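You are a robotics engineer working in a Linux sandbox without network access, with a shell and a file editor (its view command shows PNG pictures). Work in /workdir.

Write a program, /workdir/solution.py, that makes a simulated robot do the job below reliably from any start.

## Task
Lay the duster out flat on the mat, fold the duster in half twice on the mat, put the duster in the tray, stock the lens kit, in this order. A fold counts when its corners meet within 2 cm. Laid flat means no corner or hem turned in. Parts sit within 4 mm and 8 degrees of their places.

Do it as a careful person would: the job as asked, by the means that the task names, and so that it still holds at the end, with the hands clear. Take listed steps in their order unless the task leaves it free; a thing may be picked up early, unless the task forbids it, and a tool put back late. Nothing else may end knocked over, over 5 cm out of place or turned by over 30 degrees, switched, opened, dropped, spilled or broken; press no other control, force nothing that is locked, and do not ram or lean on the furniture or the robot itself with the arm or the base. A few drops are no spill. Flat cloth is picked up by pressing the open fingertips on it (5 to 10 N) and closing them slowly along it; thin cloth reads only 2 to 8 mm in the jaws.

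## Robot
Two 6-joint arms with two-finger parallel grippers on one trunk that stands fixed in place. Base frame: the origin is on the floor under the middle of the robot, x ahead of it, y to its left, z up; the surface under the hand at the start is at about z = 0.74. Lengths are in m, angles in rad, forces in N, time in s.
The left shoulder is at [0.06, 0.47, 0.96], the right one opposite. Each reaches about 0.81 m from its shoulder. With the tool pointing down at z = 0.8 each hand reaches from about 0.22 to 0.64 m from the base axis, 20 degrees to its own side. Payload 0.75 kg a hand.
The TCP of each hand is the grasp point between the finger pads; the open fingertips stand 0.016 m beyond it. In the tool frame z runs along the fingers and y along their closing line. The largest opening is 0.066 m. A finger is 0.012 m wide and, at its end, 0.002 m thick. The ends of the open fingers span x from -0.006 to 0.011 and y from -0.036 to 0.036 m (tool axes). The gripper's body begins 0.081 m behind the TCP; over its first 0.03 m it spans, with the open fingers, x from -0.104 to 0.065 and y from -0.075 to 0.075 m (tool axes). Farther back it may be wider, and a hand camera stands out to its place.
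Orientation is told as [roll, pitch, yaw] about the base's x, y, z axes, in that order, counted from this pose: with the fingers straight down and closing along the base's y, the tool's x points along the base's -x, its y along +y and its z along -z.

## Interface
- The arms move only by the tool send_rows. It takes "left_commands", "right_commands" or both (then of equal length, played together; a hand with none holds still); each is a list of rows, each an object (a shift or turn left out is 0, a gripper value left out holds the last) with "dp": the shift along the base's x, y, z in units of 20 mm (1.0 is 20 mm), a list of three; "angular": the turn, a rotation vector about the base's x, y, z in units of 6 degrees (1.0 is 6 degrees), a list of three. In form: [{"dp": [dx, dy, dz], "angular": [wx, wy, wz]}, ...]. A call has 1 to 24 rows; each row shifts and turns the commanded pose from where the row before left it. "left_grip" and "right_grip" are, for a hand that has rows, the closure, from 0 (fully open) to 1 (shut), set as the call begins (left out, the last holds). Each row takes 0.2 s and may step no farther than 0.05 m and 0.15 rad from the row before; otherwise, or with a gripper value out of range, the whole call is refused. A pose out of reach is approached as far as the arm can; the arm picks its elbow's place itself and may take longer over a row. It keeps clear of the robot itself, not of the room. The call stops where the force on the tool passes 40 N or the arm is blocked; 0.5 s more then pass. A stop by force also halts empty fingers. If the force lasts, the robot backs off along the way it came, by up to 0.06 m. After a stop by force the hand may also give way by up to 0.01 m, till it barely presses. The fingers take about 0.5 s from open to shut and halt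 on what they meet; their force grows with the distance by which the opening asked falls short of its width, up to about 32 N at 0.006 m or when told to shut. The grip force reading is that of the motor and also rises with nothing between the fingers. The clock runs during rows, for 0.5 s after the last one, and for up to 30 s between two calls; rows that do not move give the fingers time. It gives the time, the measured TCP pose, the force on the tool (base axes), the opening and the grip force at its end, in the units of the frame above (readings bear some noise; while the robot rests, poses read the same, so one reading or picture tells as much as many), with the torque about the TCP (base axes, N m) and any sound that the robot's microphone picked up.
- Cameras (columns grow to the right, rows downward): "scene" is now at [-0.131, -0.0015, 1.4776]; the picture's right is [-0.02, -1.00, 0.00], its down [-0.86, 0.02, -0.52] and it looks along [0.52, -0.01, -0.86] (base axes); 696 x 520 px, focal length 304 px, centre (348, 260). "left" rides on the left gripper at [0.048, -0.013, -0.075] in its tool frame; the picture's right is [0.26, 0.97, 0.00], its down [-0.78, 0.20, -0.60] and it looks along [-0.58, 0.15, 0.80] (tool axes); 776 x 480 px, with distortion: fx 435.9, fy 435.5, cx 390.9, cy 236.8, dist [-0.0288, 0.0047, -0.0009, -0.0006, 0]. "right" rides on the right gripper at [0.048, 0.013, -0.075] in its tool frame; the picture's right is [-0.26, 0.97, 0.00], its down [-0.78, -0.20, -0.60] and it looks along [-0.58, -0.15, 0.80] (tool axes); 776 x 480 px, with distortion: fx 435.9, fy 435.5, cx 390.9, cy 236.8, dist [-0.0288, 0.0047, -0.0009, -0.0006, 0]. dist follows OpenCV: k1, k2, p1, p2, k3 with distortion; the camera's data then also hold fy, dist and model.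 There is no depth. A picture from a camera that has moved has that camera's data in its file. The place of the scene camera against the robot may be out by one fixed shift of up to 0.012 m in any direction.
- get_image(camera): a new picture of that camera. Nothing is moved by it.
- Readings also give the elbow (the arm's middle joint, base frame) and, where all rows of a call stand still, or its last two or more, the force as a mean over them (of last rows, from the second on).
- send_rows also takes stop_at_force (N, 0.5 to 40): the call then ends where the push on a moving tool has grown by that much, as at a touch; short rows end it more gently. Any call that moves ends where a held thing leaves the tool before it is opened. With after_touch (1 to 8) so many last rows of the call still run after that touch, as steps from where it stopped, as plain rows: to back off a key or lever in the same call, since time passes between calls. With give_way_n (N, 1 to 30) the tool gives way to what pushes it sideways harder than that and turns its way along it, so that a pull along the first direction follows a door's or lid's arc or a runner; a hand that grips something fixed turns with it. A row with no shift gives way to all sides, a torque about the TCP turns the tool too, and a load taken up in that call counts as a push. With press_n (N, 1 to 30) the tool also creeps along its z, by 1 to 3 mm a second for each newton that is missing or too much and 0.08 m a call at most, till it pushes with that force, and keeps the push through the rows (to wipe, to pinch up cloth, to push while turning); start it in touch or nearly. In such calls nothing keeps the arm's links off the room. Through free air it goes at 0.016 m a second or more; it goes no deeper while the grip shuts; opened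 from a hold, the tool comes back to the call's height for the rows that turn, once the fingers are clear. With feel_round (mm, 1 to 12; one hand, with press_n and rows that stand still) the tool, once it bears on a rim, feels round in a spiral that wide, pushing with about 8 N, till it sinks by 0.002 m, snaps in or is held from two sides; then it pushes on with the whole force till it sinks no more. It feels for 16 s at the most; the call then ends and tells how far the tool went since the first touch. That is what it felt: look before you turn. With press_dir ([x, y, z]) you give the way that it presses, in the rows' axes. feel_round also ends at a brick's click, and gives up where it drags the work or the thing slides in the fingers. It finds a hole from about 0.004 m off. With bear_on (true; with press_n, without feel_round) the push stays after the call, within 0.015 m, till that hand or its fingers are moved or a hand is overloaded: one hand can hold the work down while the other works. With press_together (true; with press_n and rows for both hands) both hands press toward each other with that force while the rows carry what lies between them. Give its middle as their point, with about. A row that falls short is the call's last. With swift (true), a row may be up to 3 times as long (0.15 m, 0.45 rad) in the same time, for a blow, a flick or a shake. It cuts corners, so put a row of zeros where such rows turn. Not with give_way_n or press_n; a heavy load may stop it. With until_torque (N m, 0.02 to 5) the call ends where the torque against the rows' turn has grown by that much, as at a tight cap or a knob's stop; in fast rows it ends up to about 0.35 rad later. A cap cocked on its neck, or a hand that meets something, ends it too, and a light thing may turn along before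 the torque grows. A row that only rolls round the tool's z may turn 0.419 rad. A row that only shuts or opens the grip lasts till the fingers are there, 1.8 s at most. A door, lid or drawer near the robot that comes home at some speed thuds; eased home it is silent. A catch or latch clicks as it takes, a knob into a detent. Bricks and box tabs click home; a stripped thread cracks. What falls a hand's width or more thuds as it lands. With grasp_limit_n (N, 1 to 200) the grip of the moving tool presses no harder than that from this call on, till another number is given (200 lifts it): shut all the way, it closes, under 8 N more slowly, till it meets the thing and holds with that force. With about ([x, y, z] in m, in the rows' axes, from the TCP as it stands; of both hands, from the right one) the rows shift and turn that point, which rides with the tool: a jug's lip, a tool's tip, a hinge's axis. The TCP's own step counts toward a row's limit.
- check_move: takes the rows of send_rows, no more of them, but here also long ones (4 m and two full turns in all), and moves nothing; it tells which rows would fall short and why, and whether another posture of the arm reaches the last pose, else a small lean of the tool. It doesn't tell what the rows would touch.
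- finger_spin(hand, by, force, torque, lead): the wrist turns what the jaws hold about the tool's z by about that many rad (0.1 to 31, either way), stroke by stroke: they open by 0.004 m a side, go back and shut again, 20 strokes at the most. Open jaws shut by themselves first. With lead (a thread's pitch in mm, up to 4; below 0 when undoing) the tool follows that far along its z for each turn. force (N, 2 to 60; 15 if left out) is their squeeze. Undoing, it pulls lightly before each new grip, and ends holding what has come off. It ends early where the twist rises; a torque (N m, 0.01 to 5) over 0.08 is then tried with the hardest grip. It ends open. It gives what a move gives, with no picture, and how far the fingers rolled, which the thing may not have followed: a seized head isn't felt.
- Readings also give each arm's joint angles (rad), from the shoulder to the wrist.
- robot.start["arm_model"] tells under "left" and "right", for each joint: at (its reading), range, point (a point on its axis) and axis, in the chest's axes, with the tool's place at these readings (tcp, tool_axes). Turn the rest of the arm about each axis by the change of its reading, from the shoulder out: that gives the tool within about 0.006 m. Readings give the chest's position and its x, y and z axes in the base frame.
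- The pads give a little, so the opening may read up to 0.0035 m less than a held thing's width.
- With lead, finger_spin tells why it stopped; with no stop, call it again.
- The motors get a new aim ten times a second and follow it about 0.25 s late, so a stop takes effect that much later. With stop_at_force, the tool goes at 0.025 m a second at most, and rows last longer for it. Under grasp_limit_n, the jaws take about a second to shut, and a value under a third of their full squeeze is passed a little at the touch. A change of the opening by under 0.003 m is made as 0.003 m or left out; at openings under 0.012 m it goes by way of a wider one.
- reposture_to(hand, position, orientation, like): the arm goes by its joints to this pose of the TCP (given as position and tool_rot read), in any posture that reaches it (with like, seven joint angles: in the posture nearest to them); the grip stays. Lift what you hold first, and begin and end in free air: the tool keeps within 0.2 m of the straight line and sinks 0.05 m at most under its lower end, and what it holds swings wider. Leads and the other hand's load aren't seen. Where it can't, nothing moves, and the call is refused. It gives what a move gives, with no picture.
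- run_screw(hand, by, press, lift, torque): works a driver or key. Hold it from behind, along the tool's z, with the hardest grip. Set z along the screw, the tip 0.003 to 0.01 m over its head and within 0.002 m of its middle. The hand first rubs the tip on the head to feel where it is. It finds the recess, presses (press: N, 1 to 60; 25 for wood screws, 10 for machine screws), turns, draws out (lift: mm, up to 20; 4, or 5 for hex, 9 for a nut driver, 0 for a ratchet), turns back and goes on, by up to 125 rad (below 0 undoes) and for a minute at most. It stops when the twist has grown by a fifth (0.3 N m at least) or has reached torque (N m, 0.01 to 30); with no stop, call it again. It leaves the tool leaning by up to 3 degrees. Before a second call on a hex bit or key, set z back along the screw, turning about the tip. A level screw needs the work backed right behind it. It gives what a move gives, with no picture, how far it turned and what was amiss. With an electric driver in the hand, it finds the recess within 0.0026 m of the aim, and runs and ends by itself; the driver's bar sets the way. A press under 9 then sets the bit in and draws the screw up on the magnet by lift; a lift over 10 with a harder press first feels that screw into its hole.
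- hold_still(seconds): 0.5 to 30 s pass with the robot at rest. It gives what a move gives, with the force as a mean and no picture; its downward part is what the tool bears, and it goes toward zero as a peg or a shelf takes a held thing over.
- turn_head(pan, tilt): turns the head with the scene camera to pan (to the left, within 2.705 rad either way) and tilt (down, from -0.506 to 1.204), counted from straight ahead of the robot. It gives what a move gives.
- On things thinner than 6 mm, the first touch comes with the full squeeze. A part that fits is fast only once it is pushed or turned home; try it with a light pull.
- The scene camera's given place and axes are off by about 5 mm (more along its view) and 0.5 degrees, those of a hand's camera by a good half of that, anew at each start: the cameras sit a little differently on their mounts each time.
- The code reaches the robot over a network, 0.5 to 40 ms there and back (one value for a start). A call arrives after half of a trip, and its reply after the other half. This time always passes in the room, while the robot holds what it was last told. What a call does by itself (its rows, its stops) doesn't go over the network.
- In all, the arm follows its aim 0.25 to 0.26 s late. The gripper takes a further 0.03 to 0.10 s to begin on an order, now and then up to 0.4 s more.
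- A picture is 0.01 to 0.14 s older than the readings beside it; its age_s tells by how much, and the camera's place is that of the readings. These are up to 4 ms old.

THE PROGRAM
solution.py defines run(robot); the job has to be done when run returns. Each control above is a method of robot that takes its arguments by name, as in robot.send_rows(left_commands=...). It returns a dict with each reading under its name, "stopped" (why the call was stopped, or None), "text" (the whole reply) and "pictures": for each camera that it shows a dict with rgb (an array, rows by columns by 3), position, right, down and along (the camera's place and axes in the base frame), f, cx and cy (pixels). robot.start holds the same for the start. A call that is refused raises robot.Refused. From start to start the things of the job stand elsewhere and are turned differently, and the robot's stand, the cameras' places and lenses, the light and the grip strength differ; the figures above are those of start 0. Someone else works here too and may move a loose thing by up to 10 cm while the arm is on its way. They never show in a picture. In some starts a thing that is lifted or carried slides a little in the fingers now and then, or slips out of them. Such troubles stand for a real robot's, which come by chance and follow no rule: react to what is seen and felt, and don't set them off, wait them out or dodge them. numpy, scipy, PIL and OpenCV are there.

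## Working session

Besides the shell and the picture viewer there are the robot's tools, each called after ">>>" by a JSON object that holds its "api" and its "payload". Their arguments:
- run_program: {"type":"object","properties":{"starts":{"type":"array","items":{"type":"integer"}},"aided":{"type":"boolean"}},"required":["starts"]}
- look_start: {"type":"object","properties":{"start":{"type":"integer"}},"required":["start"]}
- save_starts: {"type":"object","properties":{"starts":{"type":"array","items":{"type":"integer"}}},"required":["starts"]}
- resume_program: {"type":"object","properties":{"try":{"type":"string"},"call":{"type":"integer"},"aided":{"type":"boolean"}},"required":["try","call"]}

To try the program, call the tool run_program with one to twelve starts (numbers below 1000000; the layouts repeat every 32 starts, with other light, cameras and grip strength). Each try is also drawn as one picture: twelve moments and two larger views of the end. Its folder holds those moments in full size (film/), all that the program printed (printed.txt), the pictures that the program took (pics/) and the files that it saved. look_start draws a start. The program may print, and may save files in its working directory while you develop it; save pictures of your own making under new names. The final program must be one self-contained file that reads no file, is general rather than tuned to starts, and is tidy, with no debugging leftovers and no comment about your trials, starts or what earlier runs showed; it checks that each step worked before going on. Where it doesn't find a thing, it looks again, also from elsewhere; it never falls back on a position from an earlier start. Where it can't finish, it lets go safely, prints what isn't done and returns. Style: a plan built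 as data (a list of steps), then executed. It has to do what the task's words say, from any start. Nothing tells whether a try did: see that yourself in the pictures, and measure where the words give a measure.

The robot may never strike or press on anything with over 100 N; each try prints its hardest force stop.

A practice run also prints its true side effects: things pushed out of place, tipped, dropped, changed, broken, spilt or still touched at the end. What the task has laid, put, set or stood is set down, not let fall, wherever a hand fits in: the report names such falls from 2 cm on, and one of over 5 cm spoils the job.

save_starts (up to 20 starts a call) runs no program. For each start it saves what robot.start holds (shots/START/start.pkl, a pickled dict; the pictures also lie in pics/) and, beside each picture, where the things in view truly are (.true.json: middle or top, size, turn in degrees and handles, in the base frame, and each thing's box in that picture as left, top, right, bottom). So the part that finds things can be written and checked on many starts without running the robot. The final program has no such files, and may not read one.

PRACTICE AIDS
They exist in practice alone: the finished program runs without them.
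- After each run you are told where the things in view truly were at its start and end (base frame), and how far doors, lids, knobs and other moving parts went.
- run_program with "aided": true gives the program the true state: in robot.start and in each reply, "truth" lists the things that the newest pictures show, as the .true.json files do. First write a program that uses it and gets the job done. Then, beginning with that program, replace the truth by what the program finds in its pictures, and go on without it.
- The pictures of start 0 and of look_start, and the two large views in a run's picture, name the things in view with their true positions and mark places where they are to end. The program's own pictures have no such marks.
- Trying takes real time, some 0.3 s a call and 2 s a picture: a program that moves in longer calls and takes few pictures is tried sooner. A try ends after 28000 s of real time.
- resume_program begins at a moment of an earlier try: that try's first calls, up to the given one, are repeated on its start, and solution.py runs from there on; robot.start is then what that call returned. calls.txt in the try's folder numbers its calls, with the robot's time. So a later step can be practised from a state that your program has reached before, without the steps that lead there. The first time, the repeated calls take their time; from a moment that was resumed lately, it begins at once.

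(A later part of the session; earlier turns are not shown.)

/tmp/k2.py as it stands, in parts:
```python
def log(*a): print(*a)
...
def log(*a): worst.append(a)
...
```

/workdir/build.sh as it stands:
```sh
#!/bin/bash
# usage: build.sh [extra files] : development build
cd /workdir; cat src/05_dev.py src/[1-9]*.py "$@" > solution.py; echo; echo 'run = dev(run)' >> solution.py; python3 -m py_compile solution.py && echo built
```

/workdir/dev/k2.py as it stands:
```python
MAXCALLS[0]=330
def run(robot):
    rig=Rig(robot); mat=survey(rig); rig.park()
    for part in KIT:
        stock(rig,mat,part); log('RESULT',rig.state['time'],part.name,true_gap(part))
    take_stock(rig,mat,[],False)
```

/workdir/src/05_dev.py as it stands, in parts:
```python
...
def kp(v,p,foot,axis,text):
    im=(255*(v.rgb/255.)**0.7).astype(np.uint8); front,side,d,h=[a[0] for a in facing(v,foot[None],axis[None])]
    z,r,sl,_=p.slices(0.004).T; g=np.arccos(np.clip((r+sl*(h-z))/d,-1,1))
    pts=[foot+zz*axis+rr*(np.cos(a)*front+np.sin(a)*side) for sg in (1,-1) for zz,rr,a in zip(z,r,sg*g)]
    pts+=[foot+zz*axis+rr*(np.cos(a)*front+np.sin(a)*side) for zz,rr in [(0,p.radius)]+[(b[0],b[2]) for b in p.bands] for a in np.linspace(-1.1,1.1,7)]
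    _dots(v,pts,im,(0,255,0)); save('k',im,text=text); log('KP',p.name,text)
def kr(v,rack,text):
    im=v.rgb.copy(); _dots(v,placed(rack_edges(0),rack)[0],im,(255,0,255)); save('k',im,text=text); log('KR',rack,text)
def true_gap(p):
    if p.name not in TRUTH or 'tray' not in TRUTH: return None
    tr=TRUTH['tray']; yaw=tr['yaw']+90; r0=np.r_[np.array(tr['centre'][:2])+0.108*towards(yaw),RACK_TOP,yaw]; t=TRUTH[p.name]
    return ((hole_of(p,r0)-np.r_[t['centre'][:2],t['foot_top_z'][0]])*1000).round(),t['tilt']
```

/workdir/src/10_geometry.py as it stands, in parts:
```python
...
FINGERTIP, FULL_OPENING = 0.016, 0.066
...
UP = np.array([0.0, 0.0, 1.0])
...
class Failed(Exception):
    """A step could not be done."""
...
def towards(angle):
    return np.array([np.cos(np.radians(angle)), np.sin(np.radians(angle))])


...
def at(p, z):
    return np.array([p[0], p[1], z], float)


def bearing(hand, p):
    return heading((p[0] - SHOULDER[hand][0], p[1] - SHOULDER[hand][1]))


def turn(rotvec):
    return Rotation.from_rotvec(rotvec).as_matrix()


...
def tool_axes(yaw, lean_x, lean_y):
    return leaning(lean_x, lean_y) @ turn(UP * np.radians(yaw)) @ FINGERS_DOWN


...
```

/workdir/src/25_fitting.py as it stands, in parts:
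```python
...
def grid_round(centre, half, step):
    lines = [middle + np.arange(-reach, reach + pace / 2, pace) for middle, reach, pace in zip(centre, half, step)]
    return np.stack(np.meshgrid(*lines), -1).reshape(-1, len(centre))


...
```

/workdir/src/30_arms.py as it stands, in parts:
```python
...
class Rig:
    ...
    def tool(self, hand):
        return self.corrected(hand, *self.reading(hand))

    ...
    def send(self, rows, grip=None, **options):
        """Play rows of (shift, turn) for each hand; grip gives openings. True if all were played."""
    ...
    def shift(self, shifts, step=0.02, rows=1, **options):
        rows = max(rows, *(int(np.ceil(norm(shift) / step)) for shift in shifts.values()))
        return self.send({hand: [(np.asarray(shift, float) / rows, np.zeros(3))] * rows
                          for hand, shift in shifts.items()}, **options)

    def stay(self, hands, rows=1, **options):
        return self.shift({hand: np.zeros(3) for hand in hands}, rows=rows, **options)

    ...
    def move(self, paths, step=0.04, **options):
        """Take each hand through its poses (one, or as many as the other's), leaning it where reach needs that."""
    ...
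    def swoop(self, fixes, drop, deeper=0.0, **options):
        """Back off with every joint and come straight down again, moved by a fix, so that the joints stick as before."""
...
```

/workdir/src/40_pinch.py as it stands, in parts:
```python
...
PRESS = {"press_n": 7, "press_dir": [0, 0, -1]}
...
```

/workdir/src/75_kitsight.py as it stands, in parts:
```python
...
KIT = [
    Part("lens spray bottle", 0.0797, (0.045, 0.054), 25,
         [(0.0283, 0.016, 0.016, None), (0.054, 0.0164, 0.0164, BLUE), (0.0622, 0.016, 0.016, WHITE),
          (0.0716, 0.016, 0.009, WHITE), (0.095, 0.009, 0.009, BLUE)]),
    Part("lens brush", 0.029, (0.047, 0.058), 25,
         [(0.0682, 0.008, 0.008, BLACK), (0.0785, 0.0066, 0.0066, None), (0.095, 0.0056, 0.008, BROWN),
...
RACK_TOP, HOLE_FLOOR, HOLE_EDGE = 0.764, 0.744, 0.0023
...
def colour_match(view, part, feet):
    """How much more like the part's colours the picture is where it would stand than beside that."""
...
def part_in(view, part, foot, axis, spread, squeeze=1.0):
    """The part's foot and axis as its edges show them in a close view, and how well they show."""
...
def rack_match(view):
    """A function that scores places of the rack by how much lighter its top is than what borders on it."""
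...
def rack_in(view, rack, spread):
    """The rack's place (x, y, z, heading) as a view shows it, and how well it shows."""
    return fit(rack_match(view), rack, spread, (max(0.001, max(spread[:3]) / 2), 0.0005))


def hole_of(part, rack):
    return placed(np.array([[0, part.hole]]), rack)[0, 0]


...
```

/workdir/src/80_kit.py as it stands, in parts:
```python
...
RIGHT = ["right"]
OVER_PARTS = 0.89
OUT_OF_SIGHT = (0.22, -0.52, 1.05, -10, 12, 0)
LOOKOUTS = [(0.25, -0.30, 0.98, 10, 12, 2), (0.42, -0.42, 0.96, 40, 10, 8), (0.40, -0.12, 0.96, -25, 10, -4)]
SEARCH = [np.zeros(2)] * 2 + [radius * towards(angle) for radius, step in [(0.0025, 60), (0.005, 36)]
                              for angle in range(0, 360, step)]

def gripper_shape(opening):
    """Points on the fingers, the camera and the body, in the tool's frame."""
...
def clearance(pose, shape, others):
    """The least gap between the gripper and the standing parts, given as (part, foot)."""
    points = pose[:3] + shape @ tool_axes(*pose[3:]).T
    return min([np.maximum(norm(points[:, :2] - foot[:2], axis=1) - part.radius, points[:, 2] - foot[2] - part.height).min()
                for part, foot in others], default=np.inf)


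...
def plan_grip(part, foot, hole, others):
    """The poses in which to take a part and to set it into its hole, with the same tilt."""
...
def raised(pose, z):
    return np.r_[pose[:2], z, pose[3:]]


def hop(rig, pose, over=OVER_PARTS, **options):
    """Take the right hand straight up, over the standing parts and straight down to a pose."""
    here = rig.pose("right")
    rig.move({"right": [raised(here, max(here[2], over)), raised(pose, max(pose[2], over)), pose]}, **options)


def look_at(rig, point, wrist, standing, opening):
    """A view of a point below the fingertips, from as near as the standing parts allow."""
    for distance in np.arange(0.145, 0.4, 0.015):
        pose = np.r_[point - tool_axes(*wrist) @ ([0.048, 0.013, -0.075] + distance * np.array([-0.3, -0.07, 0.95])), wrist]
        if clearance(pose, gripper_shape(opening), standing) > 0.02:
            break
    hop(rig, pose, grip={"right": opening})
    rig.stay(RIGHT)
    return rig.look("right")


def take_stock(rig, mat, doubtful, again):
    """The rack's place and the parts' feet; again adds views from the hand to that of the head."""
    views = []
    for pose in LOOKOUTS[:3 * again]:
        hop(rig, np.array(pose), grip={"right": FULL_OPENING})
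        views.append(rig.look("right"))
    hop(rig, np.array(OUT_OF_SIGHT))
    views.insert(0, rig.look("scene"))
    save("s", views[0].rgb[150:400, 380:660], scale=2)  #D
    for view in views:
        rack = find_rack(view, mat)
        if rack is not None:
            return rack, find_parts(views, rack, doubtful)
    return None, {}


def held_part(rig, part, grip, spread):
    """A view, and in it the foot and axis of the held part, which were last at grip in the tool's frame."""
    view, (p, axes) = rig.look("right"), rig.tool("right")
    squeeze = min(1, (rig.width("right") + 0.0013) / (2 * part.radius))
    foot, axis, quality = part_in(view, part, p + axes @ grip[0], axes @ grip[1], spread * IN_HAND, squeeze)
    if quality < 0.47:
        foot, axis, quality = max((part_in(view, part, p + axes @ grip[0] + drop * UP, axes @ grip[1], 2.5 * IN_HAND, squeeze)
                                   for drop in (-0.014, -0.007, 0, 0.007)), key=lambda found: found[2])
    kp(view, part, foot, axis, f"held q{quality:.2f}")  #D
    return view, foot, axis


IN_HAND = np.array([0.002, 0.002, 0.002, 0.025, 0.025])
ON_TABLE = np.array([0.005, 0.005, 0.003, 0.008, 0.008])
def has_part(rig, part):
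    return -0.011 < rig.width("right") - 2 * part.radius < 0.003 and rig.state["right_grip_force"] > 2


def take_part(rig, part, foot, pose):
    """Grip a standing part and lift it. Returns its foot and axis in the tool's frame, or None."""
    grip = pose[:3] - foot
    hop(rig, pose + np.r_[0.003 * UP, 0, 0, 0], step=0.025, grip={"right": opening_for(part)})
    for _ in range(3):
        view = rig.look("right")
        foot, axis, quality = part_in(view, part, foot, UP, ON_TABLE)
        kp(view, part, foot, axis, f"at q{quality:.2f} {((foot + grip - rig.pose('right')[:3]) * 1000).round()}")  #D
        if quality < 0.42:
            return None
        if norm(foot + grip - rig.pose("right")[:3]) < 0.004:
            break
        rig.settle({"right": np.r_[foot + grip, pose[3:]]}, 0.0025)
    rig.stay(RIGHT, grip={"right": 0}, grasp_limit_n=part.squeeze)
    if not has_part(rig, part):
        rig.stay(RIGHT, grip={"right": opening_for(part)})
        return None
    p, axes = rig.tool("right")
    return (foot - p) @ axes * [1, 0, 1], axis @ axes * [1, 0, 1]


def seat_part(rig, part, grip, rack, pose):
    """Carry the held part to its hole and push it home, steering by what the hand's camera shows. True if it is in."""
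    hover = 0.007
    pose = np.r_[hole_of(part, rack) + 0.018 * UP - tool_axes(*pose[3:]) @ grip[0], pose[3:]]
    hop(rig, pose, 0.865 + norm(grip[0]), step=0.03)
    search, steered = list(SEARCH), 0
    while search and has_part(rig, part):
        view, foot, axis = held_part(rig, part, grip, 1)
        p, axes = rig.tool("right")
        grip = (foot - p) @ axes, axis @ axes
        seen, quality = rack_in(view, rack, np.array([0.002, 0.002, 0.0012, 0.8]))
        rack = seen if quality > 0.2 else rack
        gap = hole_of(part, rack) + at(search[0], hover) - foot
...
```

```bash
cd /workdir; python3 - <<'E'
import re
s=open('src/80_kit.py').read()
a=s.index('def seat_part('); 
new='''def sight_hole(rig, part, grip, rack):
    """The held part's grip and the rack's place as the hand's camera now shows them; the rack is None if it is not there."""
    view, foot, axis = held_part(rig, part, grip, 1)
    p, axes = rig.tool("right")
    places = grid_round(rack, [0.015, 0.015, 0, 3], [0.0025, 0.0025, 1, 1.5])
    rack, quality = max((rack_in(view, guess, np.array([0.002, 0.002, 0.0012, 0.8]))
                         for guess in (rack, places[np.argmax(rack_match(view)(places, 0.002))])), key=lambda found: found[1])
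    log("SEAT", part.name, (hole_of(part, rack) - foot) * 1000, np.degrees(axis[:2]), quality, true_gap(part))  #D
    return ((foot - p) @ axes, axis @ axes), rack if quality > 0.125 else None


def seat_part(rig, part, grip, rack, wrist):
    """Carry the held part to its hole and push it home, steering by the hand's camera. Returns its grip and if it is in."""
    hover = 0.011
    pose = np.r_[hole_of(part, rack) + 0.018 * UP - tool_axes(*wrist) @ grip[0], wrist]
    hop(rig, pose, 0.865 + norm(grip[0]), step=0.03)
    aims = [-0.0008 * towards(bearing("right", pose)) + offset for offset in SEARCH]
    steered, pushed = 0, 0
    while aims and has_part(rig, part):
        grip, rack = sight_hole(rig, part, grip, rack)
        if rack is None:
            break
        p, axes = rig.tool("right")
        gap = hole_of(part, rack) - p - axes @ grip[0]
        fix = gap + at(aims[0], hover)
        upright = np.cross(axes @ grip[1], UP)
        if gap[2] > 0.015:
            return grip, True
        if gap[2] > 0.002 and norm(gap[:2]) < 0.005 and pushed < 3:
            rig.shift({"right": (gap[2] - 0.02) * UP}, step=0.005)
            rig.stay(RIGHT, rows=4, **PRESS)
            pushed += 1
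        elif gap[2] > -0.002:
            rig.shift({"right": (gap[2] + 0.02) * UP}, step=0.01)
            aims, steered, pushed = aims[1:], 0, 0
        elif steered < 7 and (norm(fix[:2]) > 0.0009 + 0.0002 * steered or fix[2] < -0.007 or norm(upright) > 0.045):
            upright *= norm(upright) > 0.035
            rig.swoop({"right": np.r_[upright, fix * [1, 1, 0.7] - np.cross(upright, axes @ grip[0])]}, 0.012)
            steered += 1
        else:
            rig.shift({"right": (gap[2] - 0.009) * UP}, step=0.005)
            steered += 1
    return grip, False


def let_go_of(rig, part):
    rig.stay(RIGHT, grip={"right": 2 * part.radius + 0.012})
    rig.move({"right": raised(rig.pose("right"), OVER_PARTS)}, step=0.02)


def stand_on_table(rig, part, grip, foot, wrist):
    axes = tool_axes(*wrist)
    upright = turn(np.cross(axes @ grip[1], UP))
    hop(rig, np.r_[foot + 0.008 * UP - upright @ axes @ grip[0], wrist], 0.865 + norm(grip[0]), step=0.02)
    rig.send({"right": [(np.zeros(3), np.cross(axes @ grip[1], UP) / 3)] * 3})
    rig.stay(RIGHT, rows=8, **PRESS)
    let_go_of(rig, part)


def stock(rig, mat, part):
    """Take a part from the table and stand it in its hole in the rack."""
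    doubtful, grip = [], None
    for attempt in range(7):
        rack, feet = take_stock(rig, mat, doubtful, attempt > 2 and grip is None)
        if rack is None:
            continue
        others = [(other, feet[other.name]) for other in KIT if other is not part]
        if grip is None or not has_part(rig, part):
            grip, foot = None, feet[part.name]
            if norm(foot - at(hole_of(part, rack), HOLE_FLOOR)) < 0.012:
                return
            take, put = plan_grip(part, foot, hole_of(part, rack), others)
            others.append((part, foot))
        rack = rack_from_near(rig, part, rack, put[3:], others, grip is not None)
        if rack is None:
            continue
        if grip is None:
            seen = part_from_near(rig, part, foot, take[3:], others)
            if seen is None:
                doubtful = doubtful[-1:] + [(part.name, foot)]
                continue
            grip = take_part(rig, part, seen, take + np.r_[seen - foot, 0, 0, 0])
        if grip is not None:
            grip, seated = seat_part(rig, part, grip, rack, put[3:])
            if seated:
                let_go_of(rig, part)
                grip = None
                return
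    if grip is not None and has_part(rig, part):
        stand_on_table(rig, part, grip, seen, take[3:])
    raise Failed(f"the {part.name} is not in its hole")


def rack_from_near(rig, part, rack, wrist, standing, holding):
    """The rack's place as seen from above a part's hole, or None."""
    view = look_at(rig, hole_of(part, rack) + 0.07 * UP * holding, wrist, standing, None if holding else 2 * part.radius + 0.012)
    places = grid_round(rack, [0.024, 0.024, 0, 4], [0.003, 0.003, 1, 2])
    rack, quality = rack_in(view, places[np.argmax(rack_match(view)(places, 0.003))], np.array([0.002, 0.002, 0.003, 1]))
    kr(view, rack, f"rack q{quality:.2f}")  #D
    return rack if quality > (0.13 if holding else 0.2) else None


def part_from_near(rig, part, foot, wrist, standing):
    """The foot of a part as seen from above where it was taken to stand, or None."""
    view = look_at(rig, foot + 0.03 * UP, wrist, standing, FULL_OPENING)
    places = grid_round(foot, [0.04, 0.04, 0], [0.003, 0.003, 1])
    match = colour_match(view, part, places)
    seen, axis, quality = part_in(view, part, places[np.argmax(match)], UP, ON_TABLE)
    kp(view, part, seen, axis, f"see q{quality:.2f} m{match.max():.2f} {((seen - foot) * 1000).round()}")  #D
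    return seen if quality > 0.3 else None
'''
s=s[:a]+new
s=s.replace('''SEARCH = [np.zeros(2)] * 2 + [radius * towards(angle) for radius, step in [(0.0025, 60), (0.005, 36)]
                              for angle in range(0, 360, step)]''','''SEARCH = [np.zeros(2)] * 2 + [0.002 * towards(angle) for angle in (225, 135, 315, 45)]''')
s=s.replace('''        if clearance(pose, gripper_shape(opening), standing) > 0.02:
            break
    hop(rig, pose, grip={"right": opening})''','''        if clearance(pose, gripper_shape(opening or FULL_OPENING), standing) > 0.02:
            break
    hop(rig, pose, OVER_PARTS if opening else CARRYING, grip=opening and {"right": opening})''')
s=s.replace("OVER_PARTS = 0.89","OVER_PARTS, CARRYING = 0.89, 0.925")
s=s.replace("0.865 + norm(grip[0])","CARRYING")
s=s.replace("        if quality < 0.42:\n            return None","        if quality < 0.33:\n            return None")
s=s.replace('''    hop(rig, np.array(OUT_OF_SIGHT))''','''    hop(rig, np.array(OUT_OF_SIGHT), CARRYING)''')
open('src/80_kit.py','w').write(s)
E
grep -n "PRESS" src/40_pinch.py | head -3; ./build.sh dev/k2.py
```

```text
5:PRESS = {"press_n": 7, "press_dir": [0, 0, -1]}
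33:              + [(still, still)] * rows for hand, roll in rolls.items()}, **PRESS)
138:    rig.stay(spots, rows=4, **PRESS)

built
```

>>> {"api": "run_program", "payload": {"starts": [5,8,12,14,2,3,21,30], "aided": true}}

```text
start 5: the program ran to its end; ended at 172 s after 126 calls; force stops 0; side effects: none; picture: runs/038_start5/film.png
truly, at the start (base frame, m): duster middle [0.408, 0.177, 0.761], its own corners [[0.355, 0.236, 0.741], [0.423, 0.199, 0.752], [0.508, 0.087, 0.741], [0.47, 0.186, 0.748]], 18% lying open; mat top [0.463, 0.189, 0.741], turned -90.0 degrees; tray top [0.403, -0.136, 0.744], turned -90.0 degrees; lens spray bottle middle [0.314, -0.331, 0.788], turned -83.0 degrees; lens brush middle [0.646, -0.291, 0.79], turned -87.0 degrees; air blower middle [0.58, -0.361, 0.79], turned -106.0 degrees; swab tube middle [0.619, -0.131, 0.78], turned -168.0 degrees; tray middle [0.435, -0.136, 0.752], turned -90.0 degrees
truly, at the end (base frame, m): duster middle [0.408, 0.177, 0.761], its own corners [[0.355, 0.236, 0.741], [0.423, 0.199, 0.752], [0.508, 0.087, 0.741], [0.47, 0.186, 0.748]], 18% lying open; mat top [0.463, 0.189, 0.741], turned -90.0 degrees; tray top [0.402, -0.137, 0.744], turned -90.0 degrees; lens spray bottle middle [0.542, -0.056, 0.792], turned -39.0 degrees; lens brush middle [0.543, -0.108, 0.794], turned -29.0 degrees; air blower middle [0.541, -0.162, 0.794], turned -89.0 degrees; swab tube middle [0.543, -0.22, 0.784], turned -162.0 degrees; thumb nut middle [0.348, 0.534, 0.747], turned -90.0 degrees; thumb nut middle [0.423, 0.534, 0.747], turned -90.0 degrees; thumb nut middle [0.383, 0.599, 0.747], turned -90.0 degrees; screw terminal middle [0.323, 0.684, 0.756], turned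 -90.0 degrees; screw terminal middle [0.323, 0.716, 0.756], turned -90.0 degrees; supply module middle [0.473, 0.644, 0.761], turned -95.0 degrees; clamp bar middle [0.538, 0.539, 0.744], turned 0.0 degrees

start 8: the program ran to its end; ended at 127 s after 73 calls; force stops 0; side effects: none; picture: runs/038_start8/film.png
truly, at the start (base frame, m): duster middle [0.472, 0.224, 0.763], its own corners [[0.415, 0.292, 0.741], [0.484, 0.229, 0.746], [0.571, 0.125, 0.741], [0.444, 0.181, 0.741]], 19% lying open; mat top [0.513, 0.239, 0.741], turned -90.0 degrees; tray top [0.453, -0.086, 0.744], turned -90.0 degrees; lens spray bottle middle [0.515, -0.265, 0.788], turned -111.0 degrees; lens brush middle [0.654, -0.163, 0.79], turned -59.0 degrees; air blower middle [0.416, -0.238, 0.79], turned 22.0 degrees; swab tube middle [0.534, -0.32, 0.78], turned -174.0 degrees; tray middle [0.485, -0.086, 0.752], turned -90.0 degrees
truly, at the end (base frame, m): duster middle [0.472, 0.224, 0.763], its own corners [[0.415, 0.292, 0.741], [0.484, 0.229, 0.746], [0.571, 0.125, 0.741], [0.444, 0.181, 0.741]], 19% lying open; tray top [0.453, -0.086, 0.744], turned -90.0 degrees; lens spray bottle middle [0.518, -0.258, 0.788], turned -112.0 degrees; lens brush middle [0.654, -0.163, 0.79], turned -59.0 degrees; air blower middle [0.416, -0.238, 0.79], turned 22.0 degrees; swab tube middle [0.534, -0.32, 0.78], turned -175.0 degrees; tray middle [0.485, -0.086, 0.752], turned -90.0 degrees; thumb nut middle [0.398, 0.584, 0.747], turned -90.0 degrees; thumb nut middle [0.473, 0.584, 0.747], turned -90.0 degrees; thumb nut middle [0.433, 0.649, 0.747], turned -90.0 degrees; leaflet middle [0.85, 0.002, 0.873], turned -86.0 degrees; screw terminal middle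 [0.373, 0.734, 0.756], turned -90.0 degrees
EXC

start 12: the program ran to its end; ended at 164 s after 122 calls; force stops 0; side effects: none; picture: runs/038_start12/film.png
truly, at the start (base frame, m): duster middle [0.391, 0.083, 0.762], its own corners [[0.373, 0.175, 0.741], [0.422, 0.103, 0.742], [0.36, -0.069, 0.741], [0.452, 0.092, 0.741]], 22% lying open; mat top [0.463, 0.139, 0.741], turned -90.0 degrees; tray top [0.403, -0.186, 0.744], turned -90.0 degrees; lens spray bottle middle [0.618, -0.238, 0.788], turned -127.0 degrees; lens brush middle [0.716, -0.339, 0.79], turned -85.0 degrees; air blower middle [0.48, -0.356, 0.79], turned 139.0 degrees; swab tube middle [0.376, -0.4, 0.78], turned -12.0 degrees; tray middle [0.435, -0.186, 0.752], turned -90.0 degrees
truly, at the end (base frame, m): duster middle [0.391, 0.083, 0.762], its own corners [[0.373, 0.175, 0.741], [0.422, 0.103, 0.742], [0.36, -0.069, 0.741], [0.452, 0.092, 0.741]], 22% lying open; mat top [0.463, 0.139, 0.741], turned -90.0 degrees; tray top [0.407, -0.184, 0.744], turned -90.0 degrees; lens spray bottle middle [0.548, -0.103, 0.792], turned -112.0 degrees; lens brush middle [0.548, -0.154, 0.794], turned -43.0 degrees; air blower middle [0.548, -0.209, 0.794], turned 162.0 degrees; swab tube middle [0.548, -0.266, 0.784], turned -2.0 degrees; thumb nut middle [0.348, 0.484, 0.747], turned -90.0 degrees; thumb nut middle [0.383, 0.549, 0.747], turned -90.0 degrees; thumb nut middle [0.423, 0.484, 0.747], turned -90.0 degrees; screw terminal middle [0.323, 0.634, 0.756], turned -90.0 degrees; screw terminal middle [0.323, 0.666, 0.756], turned -90.0 degrees; supply module middle [0.473, 0.594, 0.761], turned -95.0 degrees; clamp bar middle [0.538, 0.489, 0.744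], turned 0.0 degrees

start 14: the program ran to its end; ended at 199 s after 162 calls; force stops 0; side effects: none; picture: runs/038_start14/film.png
truly, at the start (base frame, m): duster middle [0.509, 0.165, 0.761], its own corners [[0.508, 0.244, 0.741], [0.549, 0.175, 0.741], [0.508, 0.023, 0.741], [0.456, 0.162, 0.742]], 20% lying open; mat top [0.463, 0.189, 0.741], turned -90.0 degrees; tray top [0.403, -0.136, 0.744], turned -90.0 degrees; lens spray bottle middle [0.441, -0.347, 0.788], turned 104.0 degrees; lens brush middle [0.614, -0.277, 0.79], turned -124.0 degrees; air blower middle [0.531, -0.345, 0.79], turned -158.0 degrees; swab tube middle [0.404, -0.297, 0.78], turned -96.0 degrees; tray middle [0.435, -0.136, 0.752], turned -90.0 degrees
truly, at the end (base frame, m): duster middle [0.509, 0.165, 0.761], its own corners [[0.508, 0.244, 0.741], [0.549, 0.175, 0.741], [0.508, 0.023, 0.741], [0.456, 0.162, 0.742]], 20% lying open; mat top [0.463, 0.189, 0.741], turned -90.0 degrees; tray top [0.402, -0.136, 0.744], turned -90.0 degrees; lens spray bottle middle [0.543, -0.056, 0.792], turned 69.0 degrees; lens brush middle [0.542, -0.106, 0.794], turned -76.0 degrees; air blower middle [0.542, -0.163, 0.794], turned -139.0 degrees; swab tube middle [0.542, -0.219, 0.784], turned -95.0 degrees; thumb nut middle [0.348, 0.534, 0.747], turned -90.0 degrees; thumb nut middle [0.423, 0.534, 0.747], turned -90.0 degrees; thumb nut middle [0.383, 0.599, 0.747], turned -90.0 degrees; screw terminal middle [0.323, 0.684, 0.756], turned -90.0 degrees; screw terminal middle [0.323, 0.716, 0.756], turned -90.0 degrees; supply module middle [0.473, 0.644, 0.761], turned -95.0 degrees; clamp bar middle [0.538, 0.539, 0.744], turned 0.0 degrees

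start 2: the program ran to its end; ended at 179 s after 129 calls; force stops 0; side effects: none; picture: runs/038_start2/film.png
truly, at the start (base frame, m): duster middle [0.551, 0.108, 0.761], its own corners [[0.515, 0.182, 0.741], [0.577, 0.123, 0.75], [0.607, -0.019, 0.741], [0.642, 0.106, 0.741]], 22% lying open; mat top [0.513, 0.089, 0.741], turned -90.0 degrees; tray top [0.453, -0.236, 0.744], turned -90.0 degrees; lens spray bottle middle [0.444, -0.391, 0.788], turned 132.0 degrees; lens brush middle [0.662, -0.441, 0.79], turned -110.0 degrees; air blower middle [0.713, -0.398, 0.79], turned -99.0 degrees; swab tube middle [0.37, -0.423, 0.78], turned 1.0 degrees; tray middle [0.485, -0.236, 0.752], turned -90.0 degrees
truly, at the end (base frame, m): duster middle [0.551, 0.108, 0.761], its own corners [[0.515, 0.182, 0.741], [0.577, 0.123, 0.75], [0.607, -0.019, 0.741], [0.642, 0.106, 0.741]], 22% lying open; mat top [0.513, 0.089, 0.741], turned -90.0 degrees; tray top [0.455, -0.236, 0.744], turned -90.0 degrees; lens spray bottle middle [0.596, -0.155, 0.792], turned 154.0 degrees; lens brush middle [0.596, -0.205, 0.794], turned -67.0 degrees; air blower middle [0.596, -0.26, 0.794], turned -72.0 degrees; swab tube middle [0.597, -0.318, 0.784], turned 20.0 degrees; thumb nut middle [0.398, 0.434, 0.747], turned -90.0 degrees; screw terminal middle [0.373, 0.584, 0.756], turned -90.0 degrees; thumb nut middle [0.433, 0.499, 0.747], turned -90.0 degrees; screw terminal middle [0.373, 0.616, 0.756], turned -90.0 degrees; thumb nut middle [0.473, 0.434, 0.747], turned -90.0 degrees; supply module middle [0.523, 0.544, 0.761], turned -95.0 degrees

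start 3: the program ran to its end; ended at 182 s after 129 calls; force stops 0; side effects: none; picture: runs/038_start3/film.png
truly, at the start (base frame, m): duster middle [0.411, 0.043, 0.76], its own corners [[0.383, 0.104, 0.741], [0.418, 0.064, 0.759], [0.461, -0.078, 0.742], [0.361, 0.016, 0.746]], 20% lying open; mat top [0.463, 0.089, 0.741], turned -90.0 degrees; tray top [0.403, -0.236, 0.744], turned -90.0 degrees; lens spray bottle middle [0.622, -0.447, 0.788], turned 27.0 degrees; lens brush middle [0.629, -0.357, 0.79], turned -71.0 degrees; air blower middle [0.317, -0.422, 0.79], turned -60.0 degrees; swab tube middle [0.501, -0.386, 0.78], turned 1.0 degrees; tray middle [0.435, -0.236, 0.752], turned -90.0 degrees
truly, at the end (base frame, m): duster middle [0.411, 0.043, 0.76], its own corners [[0.383, 0.104, 0.741], [0.418, 0.064, 0.759], [0.461, -0.078, 0.742], [0.361, 0.016, 0.746]], 20% lying open; mat top [0.463, 0.089, 0.741], turned -90.0 degrees; tray top [0.403, -0.236, 0.744], turned -90.0 degrees; lens spray bottle middle [0.544, -0.155, 0.792], turned 58.0 degrees; lens brush middle [0.544, -0.206, 0.794], turned -44.0 degrees; air blower middle [0.543, -0.261, 0.794], turned -34.0 degrees; swab tube middle [0.544, -0.319, 0.784], turned 44.0 degrees; thumb nut middle [0.348, 0.434, 0.747], turned -90.0 degrees; screw terminal middle [0.323, 0.584, 0.756], turned -90.0 degrees; thumb nut middle [0.383, 0.499, 0.747], turned -90.0 degrees; screw terminal middle [0.323, 0.616, 0.756], turned -90.0 degrees; thumb nut middle [0.423, 0.434, 0.747], turned -90.0 degrees; supply module middle [0.473, 0.544, 0.761], turned -95.0 degrees; clamp bar middle [0.538, 0.439, 0.744], turned 0.0 degrees; backup battery middle [0.573,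 0.544, 0.761], turned -86.0 degrees

start 21: the program ran to its end; ended at 251 s after 167 calls; force stops 0; side effects: none; picture: runs/038_start21/film.png
truly, at the start (base frame, m): duster middle [0.458, 0.179, 0.761], its own corners [[0.445, 0.271, 0.741], [0.485, 0.191, 0.744], [0.434, 0.049, 0.742], [0.455, 0.188, 0.779]], 16% lying open; mat top [0.463, 0.139, 0.741], turned -90.0 degrees; tray top [0.403, -0.186, 0.744], turned -90.0 degrees; lens spray bottle middle [0.501, -0.388, 0.788], turned -150.0 degrees; lens brush middle [0.529, -0.328, 0.79], turned -73.0 degrees; air blower middle [0.427, -0.365, 0.79], turned 2.0 degrees; swab tube middle [0.296, -0.332, 0.78], turned -143.0 degrees; tray middle [0.435, -0.186, 0.752], turned -90.0 degrees
truly, at the end (base frame, m): duster middle [0.458, 0.179, 0.761], its own corners [[0.445, 0.271, 0.741], [0.485, 0.191, 0.744], [0.434, 0.049, 0.742], [0.455, 0.188, 0.779]], 16% lying open; mat top [0.463, 0.139, 0.741], turned -90.0 degrees; tray top [0.396, -0.19, 0.744], turned -90.0 degrees; lens spray bottle middle [0.536, -0.109, 0.792], turned -123.0 degrees; lens brush middle [0.536, -0.159, 0.794], turned 14.0 degrees; air blower middle [0.536, -0.215, 0.794], turned 27.0 degrees; swab tube middle [0.538, -0.271, 0.784], turned -91.0 degrees; thumb nut middle [0.348, 0.484, 0.747], turned -90.0 degrees; thumb nut middle [0.383, 0.549, 0.747], turned -90.0 degrees; thumb nut middle [0.423, 0.484, 0.747], turned -90.0 degrees; screw terminal middle [0.323, 0.634, 0.756], turned -90.0 degrees; screw terminal middle [0.323, 0.666, 0.756], turned -90.0 degrees; supply module middle [0.473, 0.594, 0.761], turned -95.0 degrees; clamp bar middle [0.538, 0.489, 0.744], turned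 0.0 degrees

start 30: the program ran to its end; ended at 128 s after 71 calls; force stops 0; side effects: none; picture: runs/038_start30/film.png
truly, at the start (base frame, m): duster middle [0.494, 0.23, 0.762], its own corners [[0.465, 0.326, 0.741], [0.517, 0.25, 0.758], [0.569, 0.114, 0.741], [0.407, 0.165, 0.746]], 24% lying open; mat top [0.463, 0.289, 0.741], turned -90.0 degrees; tray top [0.403, -0.036, 0.744], turned -90.0 degrees; lens spray bottle middle [0.296, -0.193, 0.788], turned 57.0 degrees; lens brush middle [0.572, -0.243, 0.79], turned -87.0 degrees; air blower middle [0.407, -0.235, 0.79], turned -28.0 degrees; swab tube middle [0.505, -0.21, 0.78], turned -75.0 degrees; tray middle [0.435, -0.036, 0.752], turned -90.0 degrees
truly, at the end (base frame, m): duster middle [0.494, 0.23, 0.762], its own corners [[0.465, 0.326, 0.741], [0.517, 0.25, 0.758], [0.569, 0.114, 0.741], [0.407, 0.165, 0.746]], 24% lying open; mat top [0.463, 0.289, 0.741], turned -90.0 degrees; tray top [0.403, -0.036, 0.744], turned -90.0 degrees; lens spray bottle middle [0.301, -0.192, 0.788], turned 55.0 degrees; lens brush middle [0.572, -0.243, 0.79], turned -87.0 degrees; air blower middle [0.407, -0.235, 0.79], turned -28.0 degrees; swab tube middle [0.505, -0.21, 0.78], turned -75.0 degrees; tray middle [0.435, -0.036, 0.752], turned -90.0 degrees; thumb nut middle [0.348, 0.634, 0.747], turned -90.0 degrees; thumb nut middle [0.423, 0.634, 0.747], turned -90.0 degrees; thumb nut middle [0.383, 0.699, 0.747], turned -90.0 degrees
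EXC
```

```bash
cd /workdir; for s in 8 30; do echo == $s; grep -vE "  pic" runs/038_start$s/log.txt | sed -n '/^GRIP/,$p' | cut -c1-190 | head -34;  tail -3 runs/038_start$s/log.txt; done
```

```text
== 8
GRIP lens spray bottle 51.306 [0.524, -0.274, 0.786, 92.905, -1.926, 37.951] [0.598, -0.01, 0.789, 40.498, 28.896, 24.678] [0.004, 0.083]
  > 19 28.3 r [0.575, -0.039, 0.809] [40, 28, 24] F[0.6, 0.1, 1.2] w0.0439/0.0  
  > 20 29.1 r [0.574, -0.039, 0.807] [41, 28, 24] F[-1.4, -0.7, 0.7] w0.0439/0.0  
KR [0.599, -0.084, 0.765, -0.547] rack q0.35
  > 22 32.8 r [0.527, -0.355, 0.863] [93, -2, 38] F[-0.5, -0.7, 0.7] w0.066/0.1  
  > 23 33.5 r [0.527, -0.355, 0.861] [93, -2, 38] F[0.2, -0.3, 0.8] w0.066/0.0  
KP lens spray bottle see q0.37 m0.72 [ 0. 12.  2.]
  > 25 36.3 r [0.524, -0.263, 0.794] [93, -2, 37] F[0.1, -0.1, 0.9] w0.0581/0.1  
KP lens spray bottle at q0.51 [ 0.  2. -6.]
  > 27 37.1 r [0.523, -0.261, 0.785] [93, -2, 38] F[-0.3, 0.5, 1.4] w0.0581/0.0  
  > 28 37.8 r [0.522, -0.261, 0.785] [93, -2, 38] F[-2.5, -0.8, 0.9] w0.0581/0.0  
  > 29 38.5 r [0.523, -0.262, 0.784] [93, -2, 38] F[-0.1, -0.1, 0.3] w0.0581/0.1  
  > 30 39.3 r [0.523, -0.261, 0.785] [92, -2, 38] F[-1.2, -0.8, -1.1] w0.0581/0.1  
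KP lens spray bottle at q0.53 [ 1. -1.  3.]
  > 32 41.0 r [0.524, -0.26, 0.786] [93, -2, 38] F[-1.3, -0.6, 0.3] w0.0307/22.5  
  > 33 45.7 r [0.602, -0.004, 0.821] [41, 29, 23] F[-5.3, -4.6, 0.1] w0.0307/22.6  
KP lens spray bottle held q0.56
SEAT lens spray bottle [-1.437, 4.456, -12.354] [1.656, 2.573] 0.1271 [[0.0, 3.0, -12.0], 2]
  > 35 47.9 r [0.599, -0.005, 0.811] [40, 30, 25] F[4.3, 3.8, -0.7] w0.0307/22.6  
KP lens spray bottle held q0.60
SEAT lens spray bottle [1.04, 2.614, -2.536] [0.786, 0.426] 0.1413 [[2.0, 3.0, -2.0], 1]
  > 37 50.1 r [0.6, -0.002, 0.827] [40, 30, 25] F[-5.1, -3.9, 0.3] w0.0307/22.1  
KP lens spray bottle held q0.58
SEAT lens spray bottle [19.951, 12.974, -18.962] [0.229, 0.244] 0.1136 [[1.0, -0.0, -18.0], 2]
  > 39 55.5 r [0.221, -0.513, 1.06] [-10, 13, 0] F[0.9, 1.0, -1.9] w0.0307/22.1  
RACK [0.599, -0.09, 0.764, 0.033] 0.3634 [0.7760000228881836]
PART air blower [0.432, -0.25, 0.741] 0.5767 [0.416, -0.238, 0.79]
PART lens spray bottle [0.24, -0.151, 0.741] 0.208 [0.214, -0.516, 1.064]
PART swab tube [0.54, -0.328, 0.741] 0.6279 [0.534, -0.32, 0.78]
PART lens brush [0.668, -0.169, 0.741] 0.6744 [0.654, -0.163, 0.79]
  > 41 61.1 r [0.574, -0.039, 0.883] [40, 29, 24] F[0.8, -0.7, 0.7] w0.0307/22.1  
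  > 42 61.8 r [0.574, -0.039, 0.882] [40, 29, 24] F[0.7, -0.4, 0.1] w0.0307/22.4  
KR [0.62, -0.075, 0.765, -4.173] rack q0.09
  > 44 66.3 r [0.22, -0.517, 1.053] [-10, 12, 0] F[-0.5, 0.7, -1.2] w0.0307/22.1  
    raise Failed(f"the {part.name} is not in its hole")
<run_path>.Failed: the lens spray bottle is not in its hole

== 30
GRIP lens spray bottle 18.4 [0.304, -0.207, 0.786, -2.857, 37.953, -1.894] [0.552, 0.033, 0.789, 45.605, 26.585, 27.152] [0.0739, 0.1194]
  > 19 28.1 r [0.527, -0.0, 0.809] [46, 26, 27] F[0.1, 0.3, 0.2] w0.0441/0.1  
  > 20 28.8 r [0.527, -0.0, 0.808] [46, 26, 27] F[-0.8, -0.6, 0.6] w0.0441/0.0  
KR [0.548, -0.048, 0.763, 0.149] rack q0.39
  > 22 32.6 r [0.26, -0.201, 0.836] [-3, 39, -2] F[0.7, 0.7, 1.2] w0.0659/0.0  
  > 23 33.4 r [0.261, -0.201, 0.836] [-3, 39, -2] F[0.5, -0.6, 1.3] w0.0659/0.0  
KP lens spray bottle see q0.52 m0.73 [-5.  5. -1.]
  > 25 36.2 r [0.297, -0.205, 0.788] [-2, 38, -2] F[0.3, 0.3, 1.2] w0.0581/0.1  
KP lens spray bottle at q0.60 [-1.  2. -2.]
  > 27 37.9 r [0.297, -0.205, 0.787] [-2, 38, -2] F[-1.0, -0.1, 1.6] w0.0304/22.6  
  > 28 42.7 r [0.544, 0.032, 0.818] [45, 25, 27] F[-0.3, 0.8, 0.2] w0.0304/22.6  
KP lens spray bottle held q0.53
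SEAT lens spray bottle [7.411, 1.649, -6.821] [3.785, 1.606] 0.1539 [[5.0, 1.0, -6.0], 2]
  > 30 45.0 r [0.552, 0.028, 0.812] [45, 29, 28] F[2.9, 3.3, 1.6] w0.0304/22.5  
KP lens spray bottle held q0.54
SEAT lens spray bottle [-2.612, 4.778, -0.584] [0.89, 0.211] 0.1354 [[-2.0, 6.0, 0.0], 2]
  > 32 46.3 r [0.548, 0.024, 0.812] [45, 27, 27] F[0.6, 0.8, -2.4] w0.0304/22.8  
KP lens spray bottle held q0.55
SEAT lens spray bottle [-0.148, 8.518, -1.163] [1.854, 1.47] 0.1667 [[1.0, 9.0, -1.0], 0]
  > 34 47.6 r [0.55, 0.025, 0.832] [45, 27, 27] F[1.3, 1.1, -2.5] w0.0304/22.6  
KP lens spray bottle held q0.53
SEAT lens spray bottle [-1.031, 8.009, -20.189] [2.396, 2.009] 0.1136 [[-1.0, 8.0, -21.0], 0]
  > 36 52.9 r [0.225, -0.512, 1.083] [-10, 14, 0] F[0.6, 0.0, -1.2] w0.0304/22.6  
RACK [0.552, -0.047, 0.764, -0.324] 0.4689 [0.8209999799728394]
PART air blower [0.424, -0.252, 0.741] 0.6313 [0.407, -0.235, 0.79]
PART lens spray bottle [0.496, 0.081, 0.741] 0.2949 [0.226, -0.505, 1.087]
PART swab tube [0.516, -0.222, 0.741] 0.6892 [0.505, -0.21, 0.78]
PART lens brush [0.584, -0.258, 0.741] 0.607 [0.572, -0.243, 0.79]
  > 38 58.5 r [0.529, 0.001, 0.882] [45, 27, 27] F[-0.5, -1.1, 0.5] w0.0304/22.9  
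  > 39 59.3 r [0.529, 0.001, 0.881] [45, 27, 27] F[-0.2, -0.1, 0.6] w0.0304/22.7  
KR [0.576, -0.032, 0.765, -0.344] rack q0.10
  > 41 63.9 r [0.218, -0.517, 1.053] [-10, 12, 0] F[-0.3, 0.8, -1.8] w0.0304/22.3  
RACK [0.552, -0.047, 0.764, -0.325] 0.4676 [0.8209999799728394]
PART air blower [0.424, -0.252, 0.741] 0.6289 [0.407, -0.235, 0.79]
    raise Failed(f"the {part.name} is not in its hole")
<run_path>.Failed: the lens spray bottle is not in its hole
```

```bash
cd /workdir; python3 dev/m.py 038_8,038_30 3 520 k 5 11
```

```text
(1560, 1284)
```

View /workdir/pics/a.png

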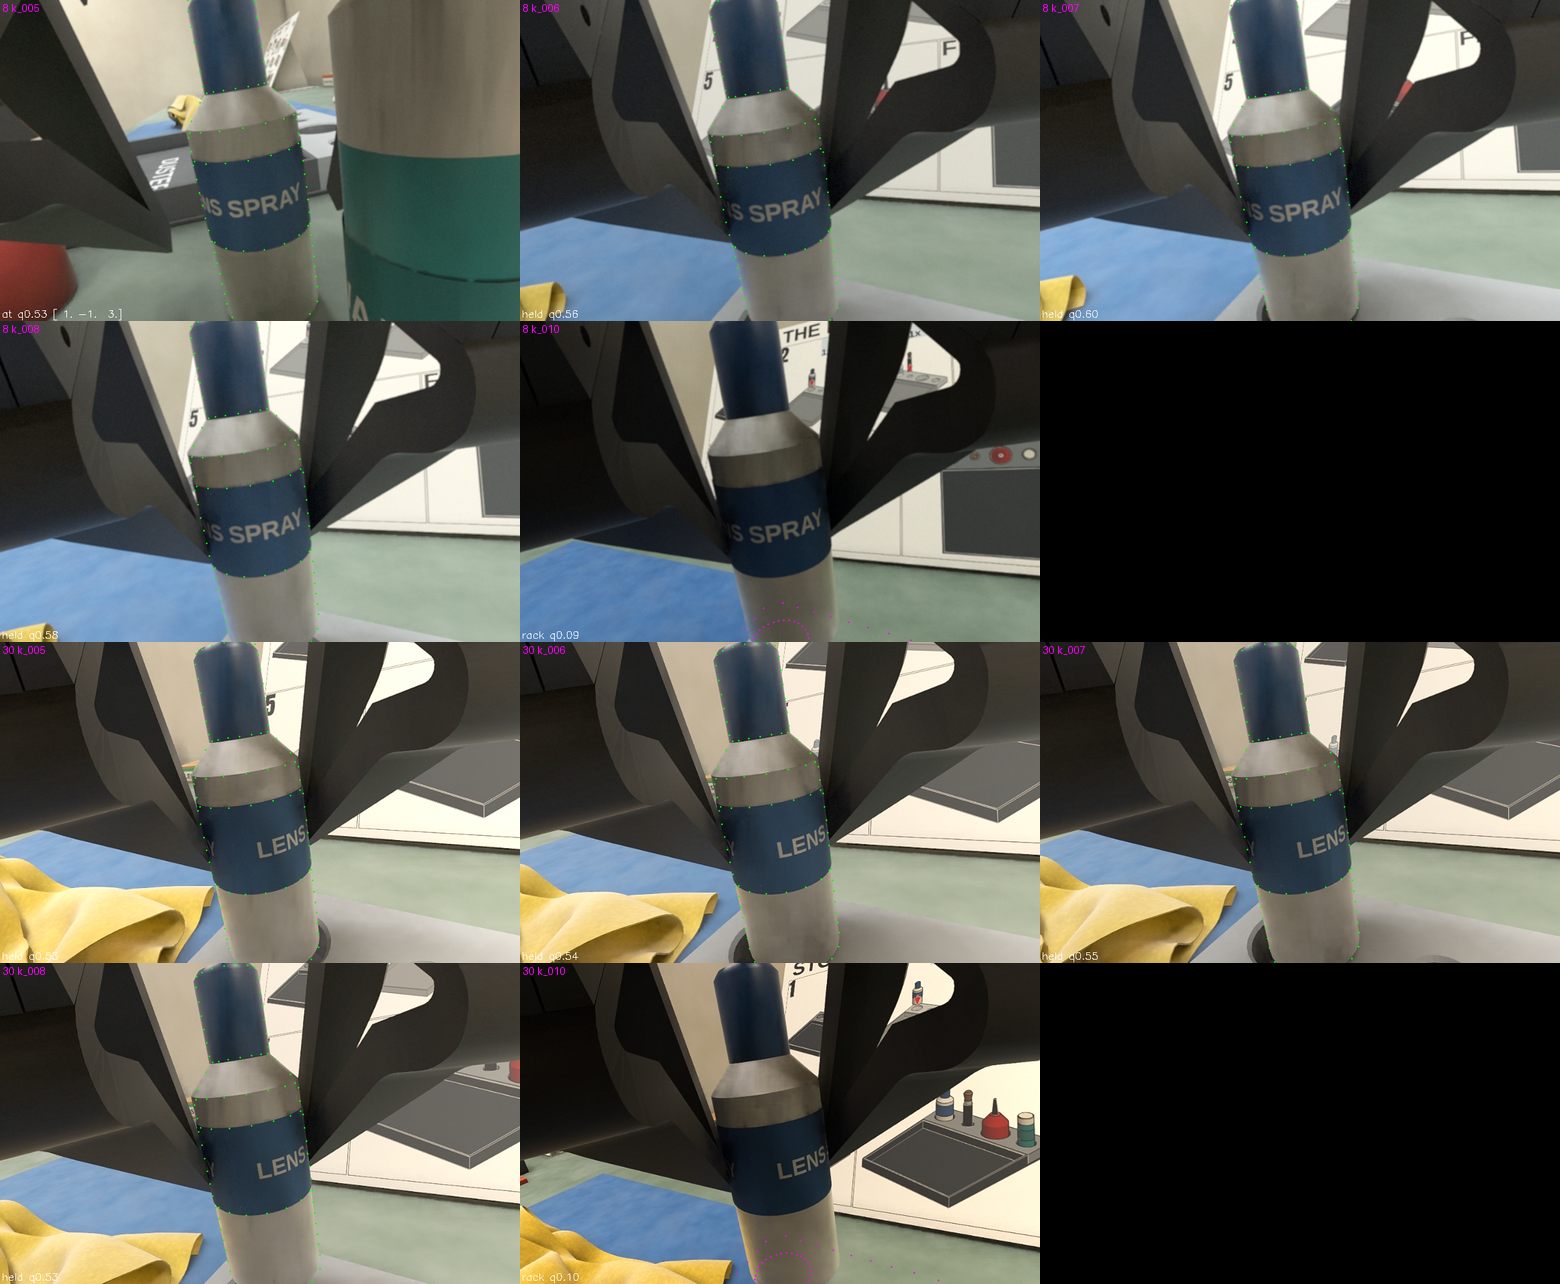

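```bash
cd /workdir; python3 - <<'E'
s=open('src/80_kit.py').read()
a=s.index('def sight_hole('); 
new='''def sight_hole(rig, part, grip, rack):
    """The held part's grip and the rack's place, brought up to date by the hand's camera as far as it shows them."""
    view, foot, axis = held_part(rig, part, grip)
    p, axes = rig.tool("right")
    places = grid_round(rack, [0.015, 0.015, 0, 3], [0.0025, 0.0025, 1, 1.5])
    near, wide = (rack_in(view, guess, np.array([0.002, 0.002, 0.0012, 0.8]))
                  for guess in (rack, places[np.argmax(rack_match(view)(places, 0.002))]))
    seen, quality = wide if wide[1] > near[1] + 0.015 else near
    log("SEAT", part.name, (hole_of(part, seen) - foot) * 1000, np.degrees(axis[:2]), near[1], wide[1], true_gap(part))  #D
    return ((foot - p) @ axes, axis @ axes), seen if quality > 0.125 else rack


def seat_part(rig, part, grip, rack, wrist):
    """Carry the held part to its hole and push it home, steering by the hand's camera. Returns its grip and if it is in."""
    hover = 0.011
    pose = np.r_[hole_of(part, rack) + 0.018 * UP - tool_axes(*wrist) @ grip[0], wrist]
    hop(rig, pose, CARRYING, step=0.03)
    aims = [-0.0008 * towards(bearing("right", pose)) + offset for offset in SEARCH]
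    steered, lowered = 0, 0
    while aims and has_part(rig, part):
        grip, rack = sight_hole(rig, part, grip, rack)
        p, axes = rig.tool("right")
        gap = hole_of(part, rack) - p - axes @ grip[0]
        fix = gap + at(aims[0], hover)
        upright = np.cross(axes @ grip[1], UP)
        if gap[2] > 0.015:
            return grip, True
        if gap[2] > 0.002 and norm(gap[:2]) < 0.005 and lowered < 4:
            rig.shift({"right": (gap[2] - 0.02) * UP}, step=0.005)
            rig.stay(RIGHT, rows=4, **PRESS)
            lowered += 1
        elif gap[2] > -0.0015 and (lowered or norm(fix[:2]) > 0.002) or lowered > 2:
            rig.shift({"right": (gap[2] + 0.027) * UP}, step=0.015)
            aims, steered, lowered = (aims[1:], 0, 0) if lowered or steered > 6 else (aims, steered + 1, 0)
        elif not lowered and steered < 7 and gap[2] <= -0.0015 and (
                norm(fix[:2]) > 0.0009 + 0.0002 * steered or fix[2] < -0.007 or norm(upright) > 0.045):
            upright *= norm(upright) > 0.035
            rig.swoop({"right": np.r_[upright, fix * [1, 1, 0.7] - np.cross(upright, axes @ grip[0])]}, 0.012)
            steered += 1
        else:
            rig.shift({"right": (gap[2] - 0.009) * UP}, step=0.005)
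            lowered += 1
    return grip, False


def let_go_of(rig, part):
    rig.stay(RIGHT, grip={"right": 2 * part.radius + 0.012})
    rig.move({"right": raised(rig.pose("right"), OVER_PARTS)}, step=0.02)


def stand_on_table(rig, part, grip, foot, wrist):
    axes = tool_axes(*wrist)
    upright = np.cross(axes @ grip[1], UP)
    hop(rig, np.r_[foot + 0.012 * UP - turn(upright) @ axes @ grip[0], wrist], CARRYING, step=0.02)
    rig.send({"right": [(np.zeros(3), upright / 3)] * 3})
    rig.stay(RIGHT, rows=8, **PRESS)
    let_go_of(rig, part)


def rack_from_near(rig, part, rack, wrist, standing):
    """The rack's place as seen from above a part's hole, or None."""
    view = look_at(rig, hole_of(part, rack), wrist, standing, 2 * part.radius + 0.012)
    places = grid_round(rack, [0.024, 0.024, 0, 4], [0.003, 0.003, 1, 2])
    rack, quality = rack_in(view, places[np.argmax(rack_match(view)(places, 0.003))], np.array([0.002, 0.002, 0.003, 1]))
    kr(view, rack, f"rack q{quality:.2f}")  #D
    return rack if quality > 0.2 else None


def part_from_near(rig, part, foot, wrist, standing):
    """The foot of a part as seen from above where it was taken to stand, or None."""
    view = look_at(rig, foot + 0.03 * UP, wrist, standing, FULL_OPENING)
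    places = grid_round(foot, [0.04, 0.04, 0], [0.003, 0.003, 1])
    match = colour_match(view, part, places)
    seen, axis, quality = part_in(view, part, places[np.argmax(match)], UP, ON_TABLE)
    kp(view, part, seen, axis, f"see q{quality:.2f} m{match.max():.2f} {((seen - foot) * 1000).round()}")  #D
    return seen if quality > 0.3 else None


def stock(rig, mat, part):
    """Take a part from the table and stand it in its hole in the rack."""
    doubtful = []
    for attempt in range(6):
        rack, feet = take_stock(rig, mat, doubtful, attempt > 2)
        if rack is None:
            continue
        foot = feet[part.name]
        if norm(foot - at(hole_of(part, rack), HOLE_FLOOR)) < 0.012:
            return
        standing = [(other, feet[other.name]) for other in KIT]
        take, put = plan_grip(part, foot, hole_of(part, rack), [other for other in standing if other[0] is not part])
        near_rack = rack_from_near(rig, part, rack, put[3:], standing)
        if near_rack is None:
            continue
        near_foot = part_from_near(rig, part, foot, take[3:], standing)
        if near_foot is None:
            doubtful = doubtful[-1:] + [(part.name, foot)]
            continue
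        grip = take_part(rig, part, near_foot, take + np.r_[near_foot - foot, 0, 0, 0])
        moved = 0
        for _ in range(3 * (grip is not None)):
            grip, seated = seat_part(rig, part, grip, near_rack + moved, put[3:])
            if seated:
                return let_go_of(rig, part)
            if not has_part(rig, part):
                break
            now = take_stock(rig, mat, [], False)[0]
            moved = 0 if now is None else now - rack
        if grip is not None and has_part(rig, part):
            stand_on_table(rig, part, grip, near_foot, take[3:])
    raise Failed(f"the {part.name} is not in its hole")
'''
s=s[:a]+new
s=s.replace('''        if clearance(pose, gripper_shape(opening or FULL_OPENING), standing) > 0.02:
            break
    hop(rig, pose, OVER_PARTS if opening else CARRYING, grip=opening and {"right": opening})''','''        if clearance(pose, gripper_shape(opening), standing) > 0.02:
            break
    hop(rig, pose, grip={"right": opening})''')
s=s.replace("def held_part(rig, part, grip, spread):","def held_part(rig, part, grip):").replace("spread * IN_HAND","IN_HAND")
open('src/80_kit.py','w').write(s)
E
./build.sh dev/k2.py
```

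```text
built
```

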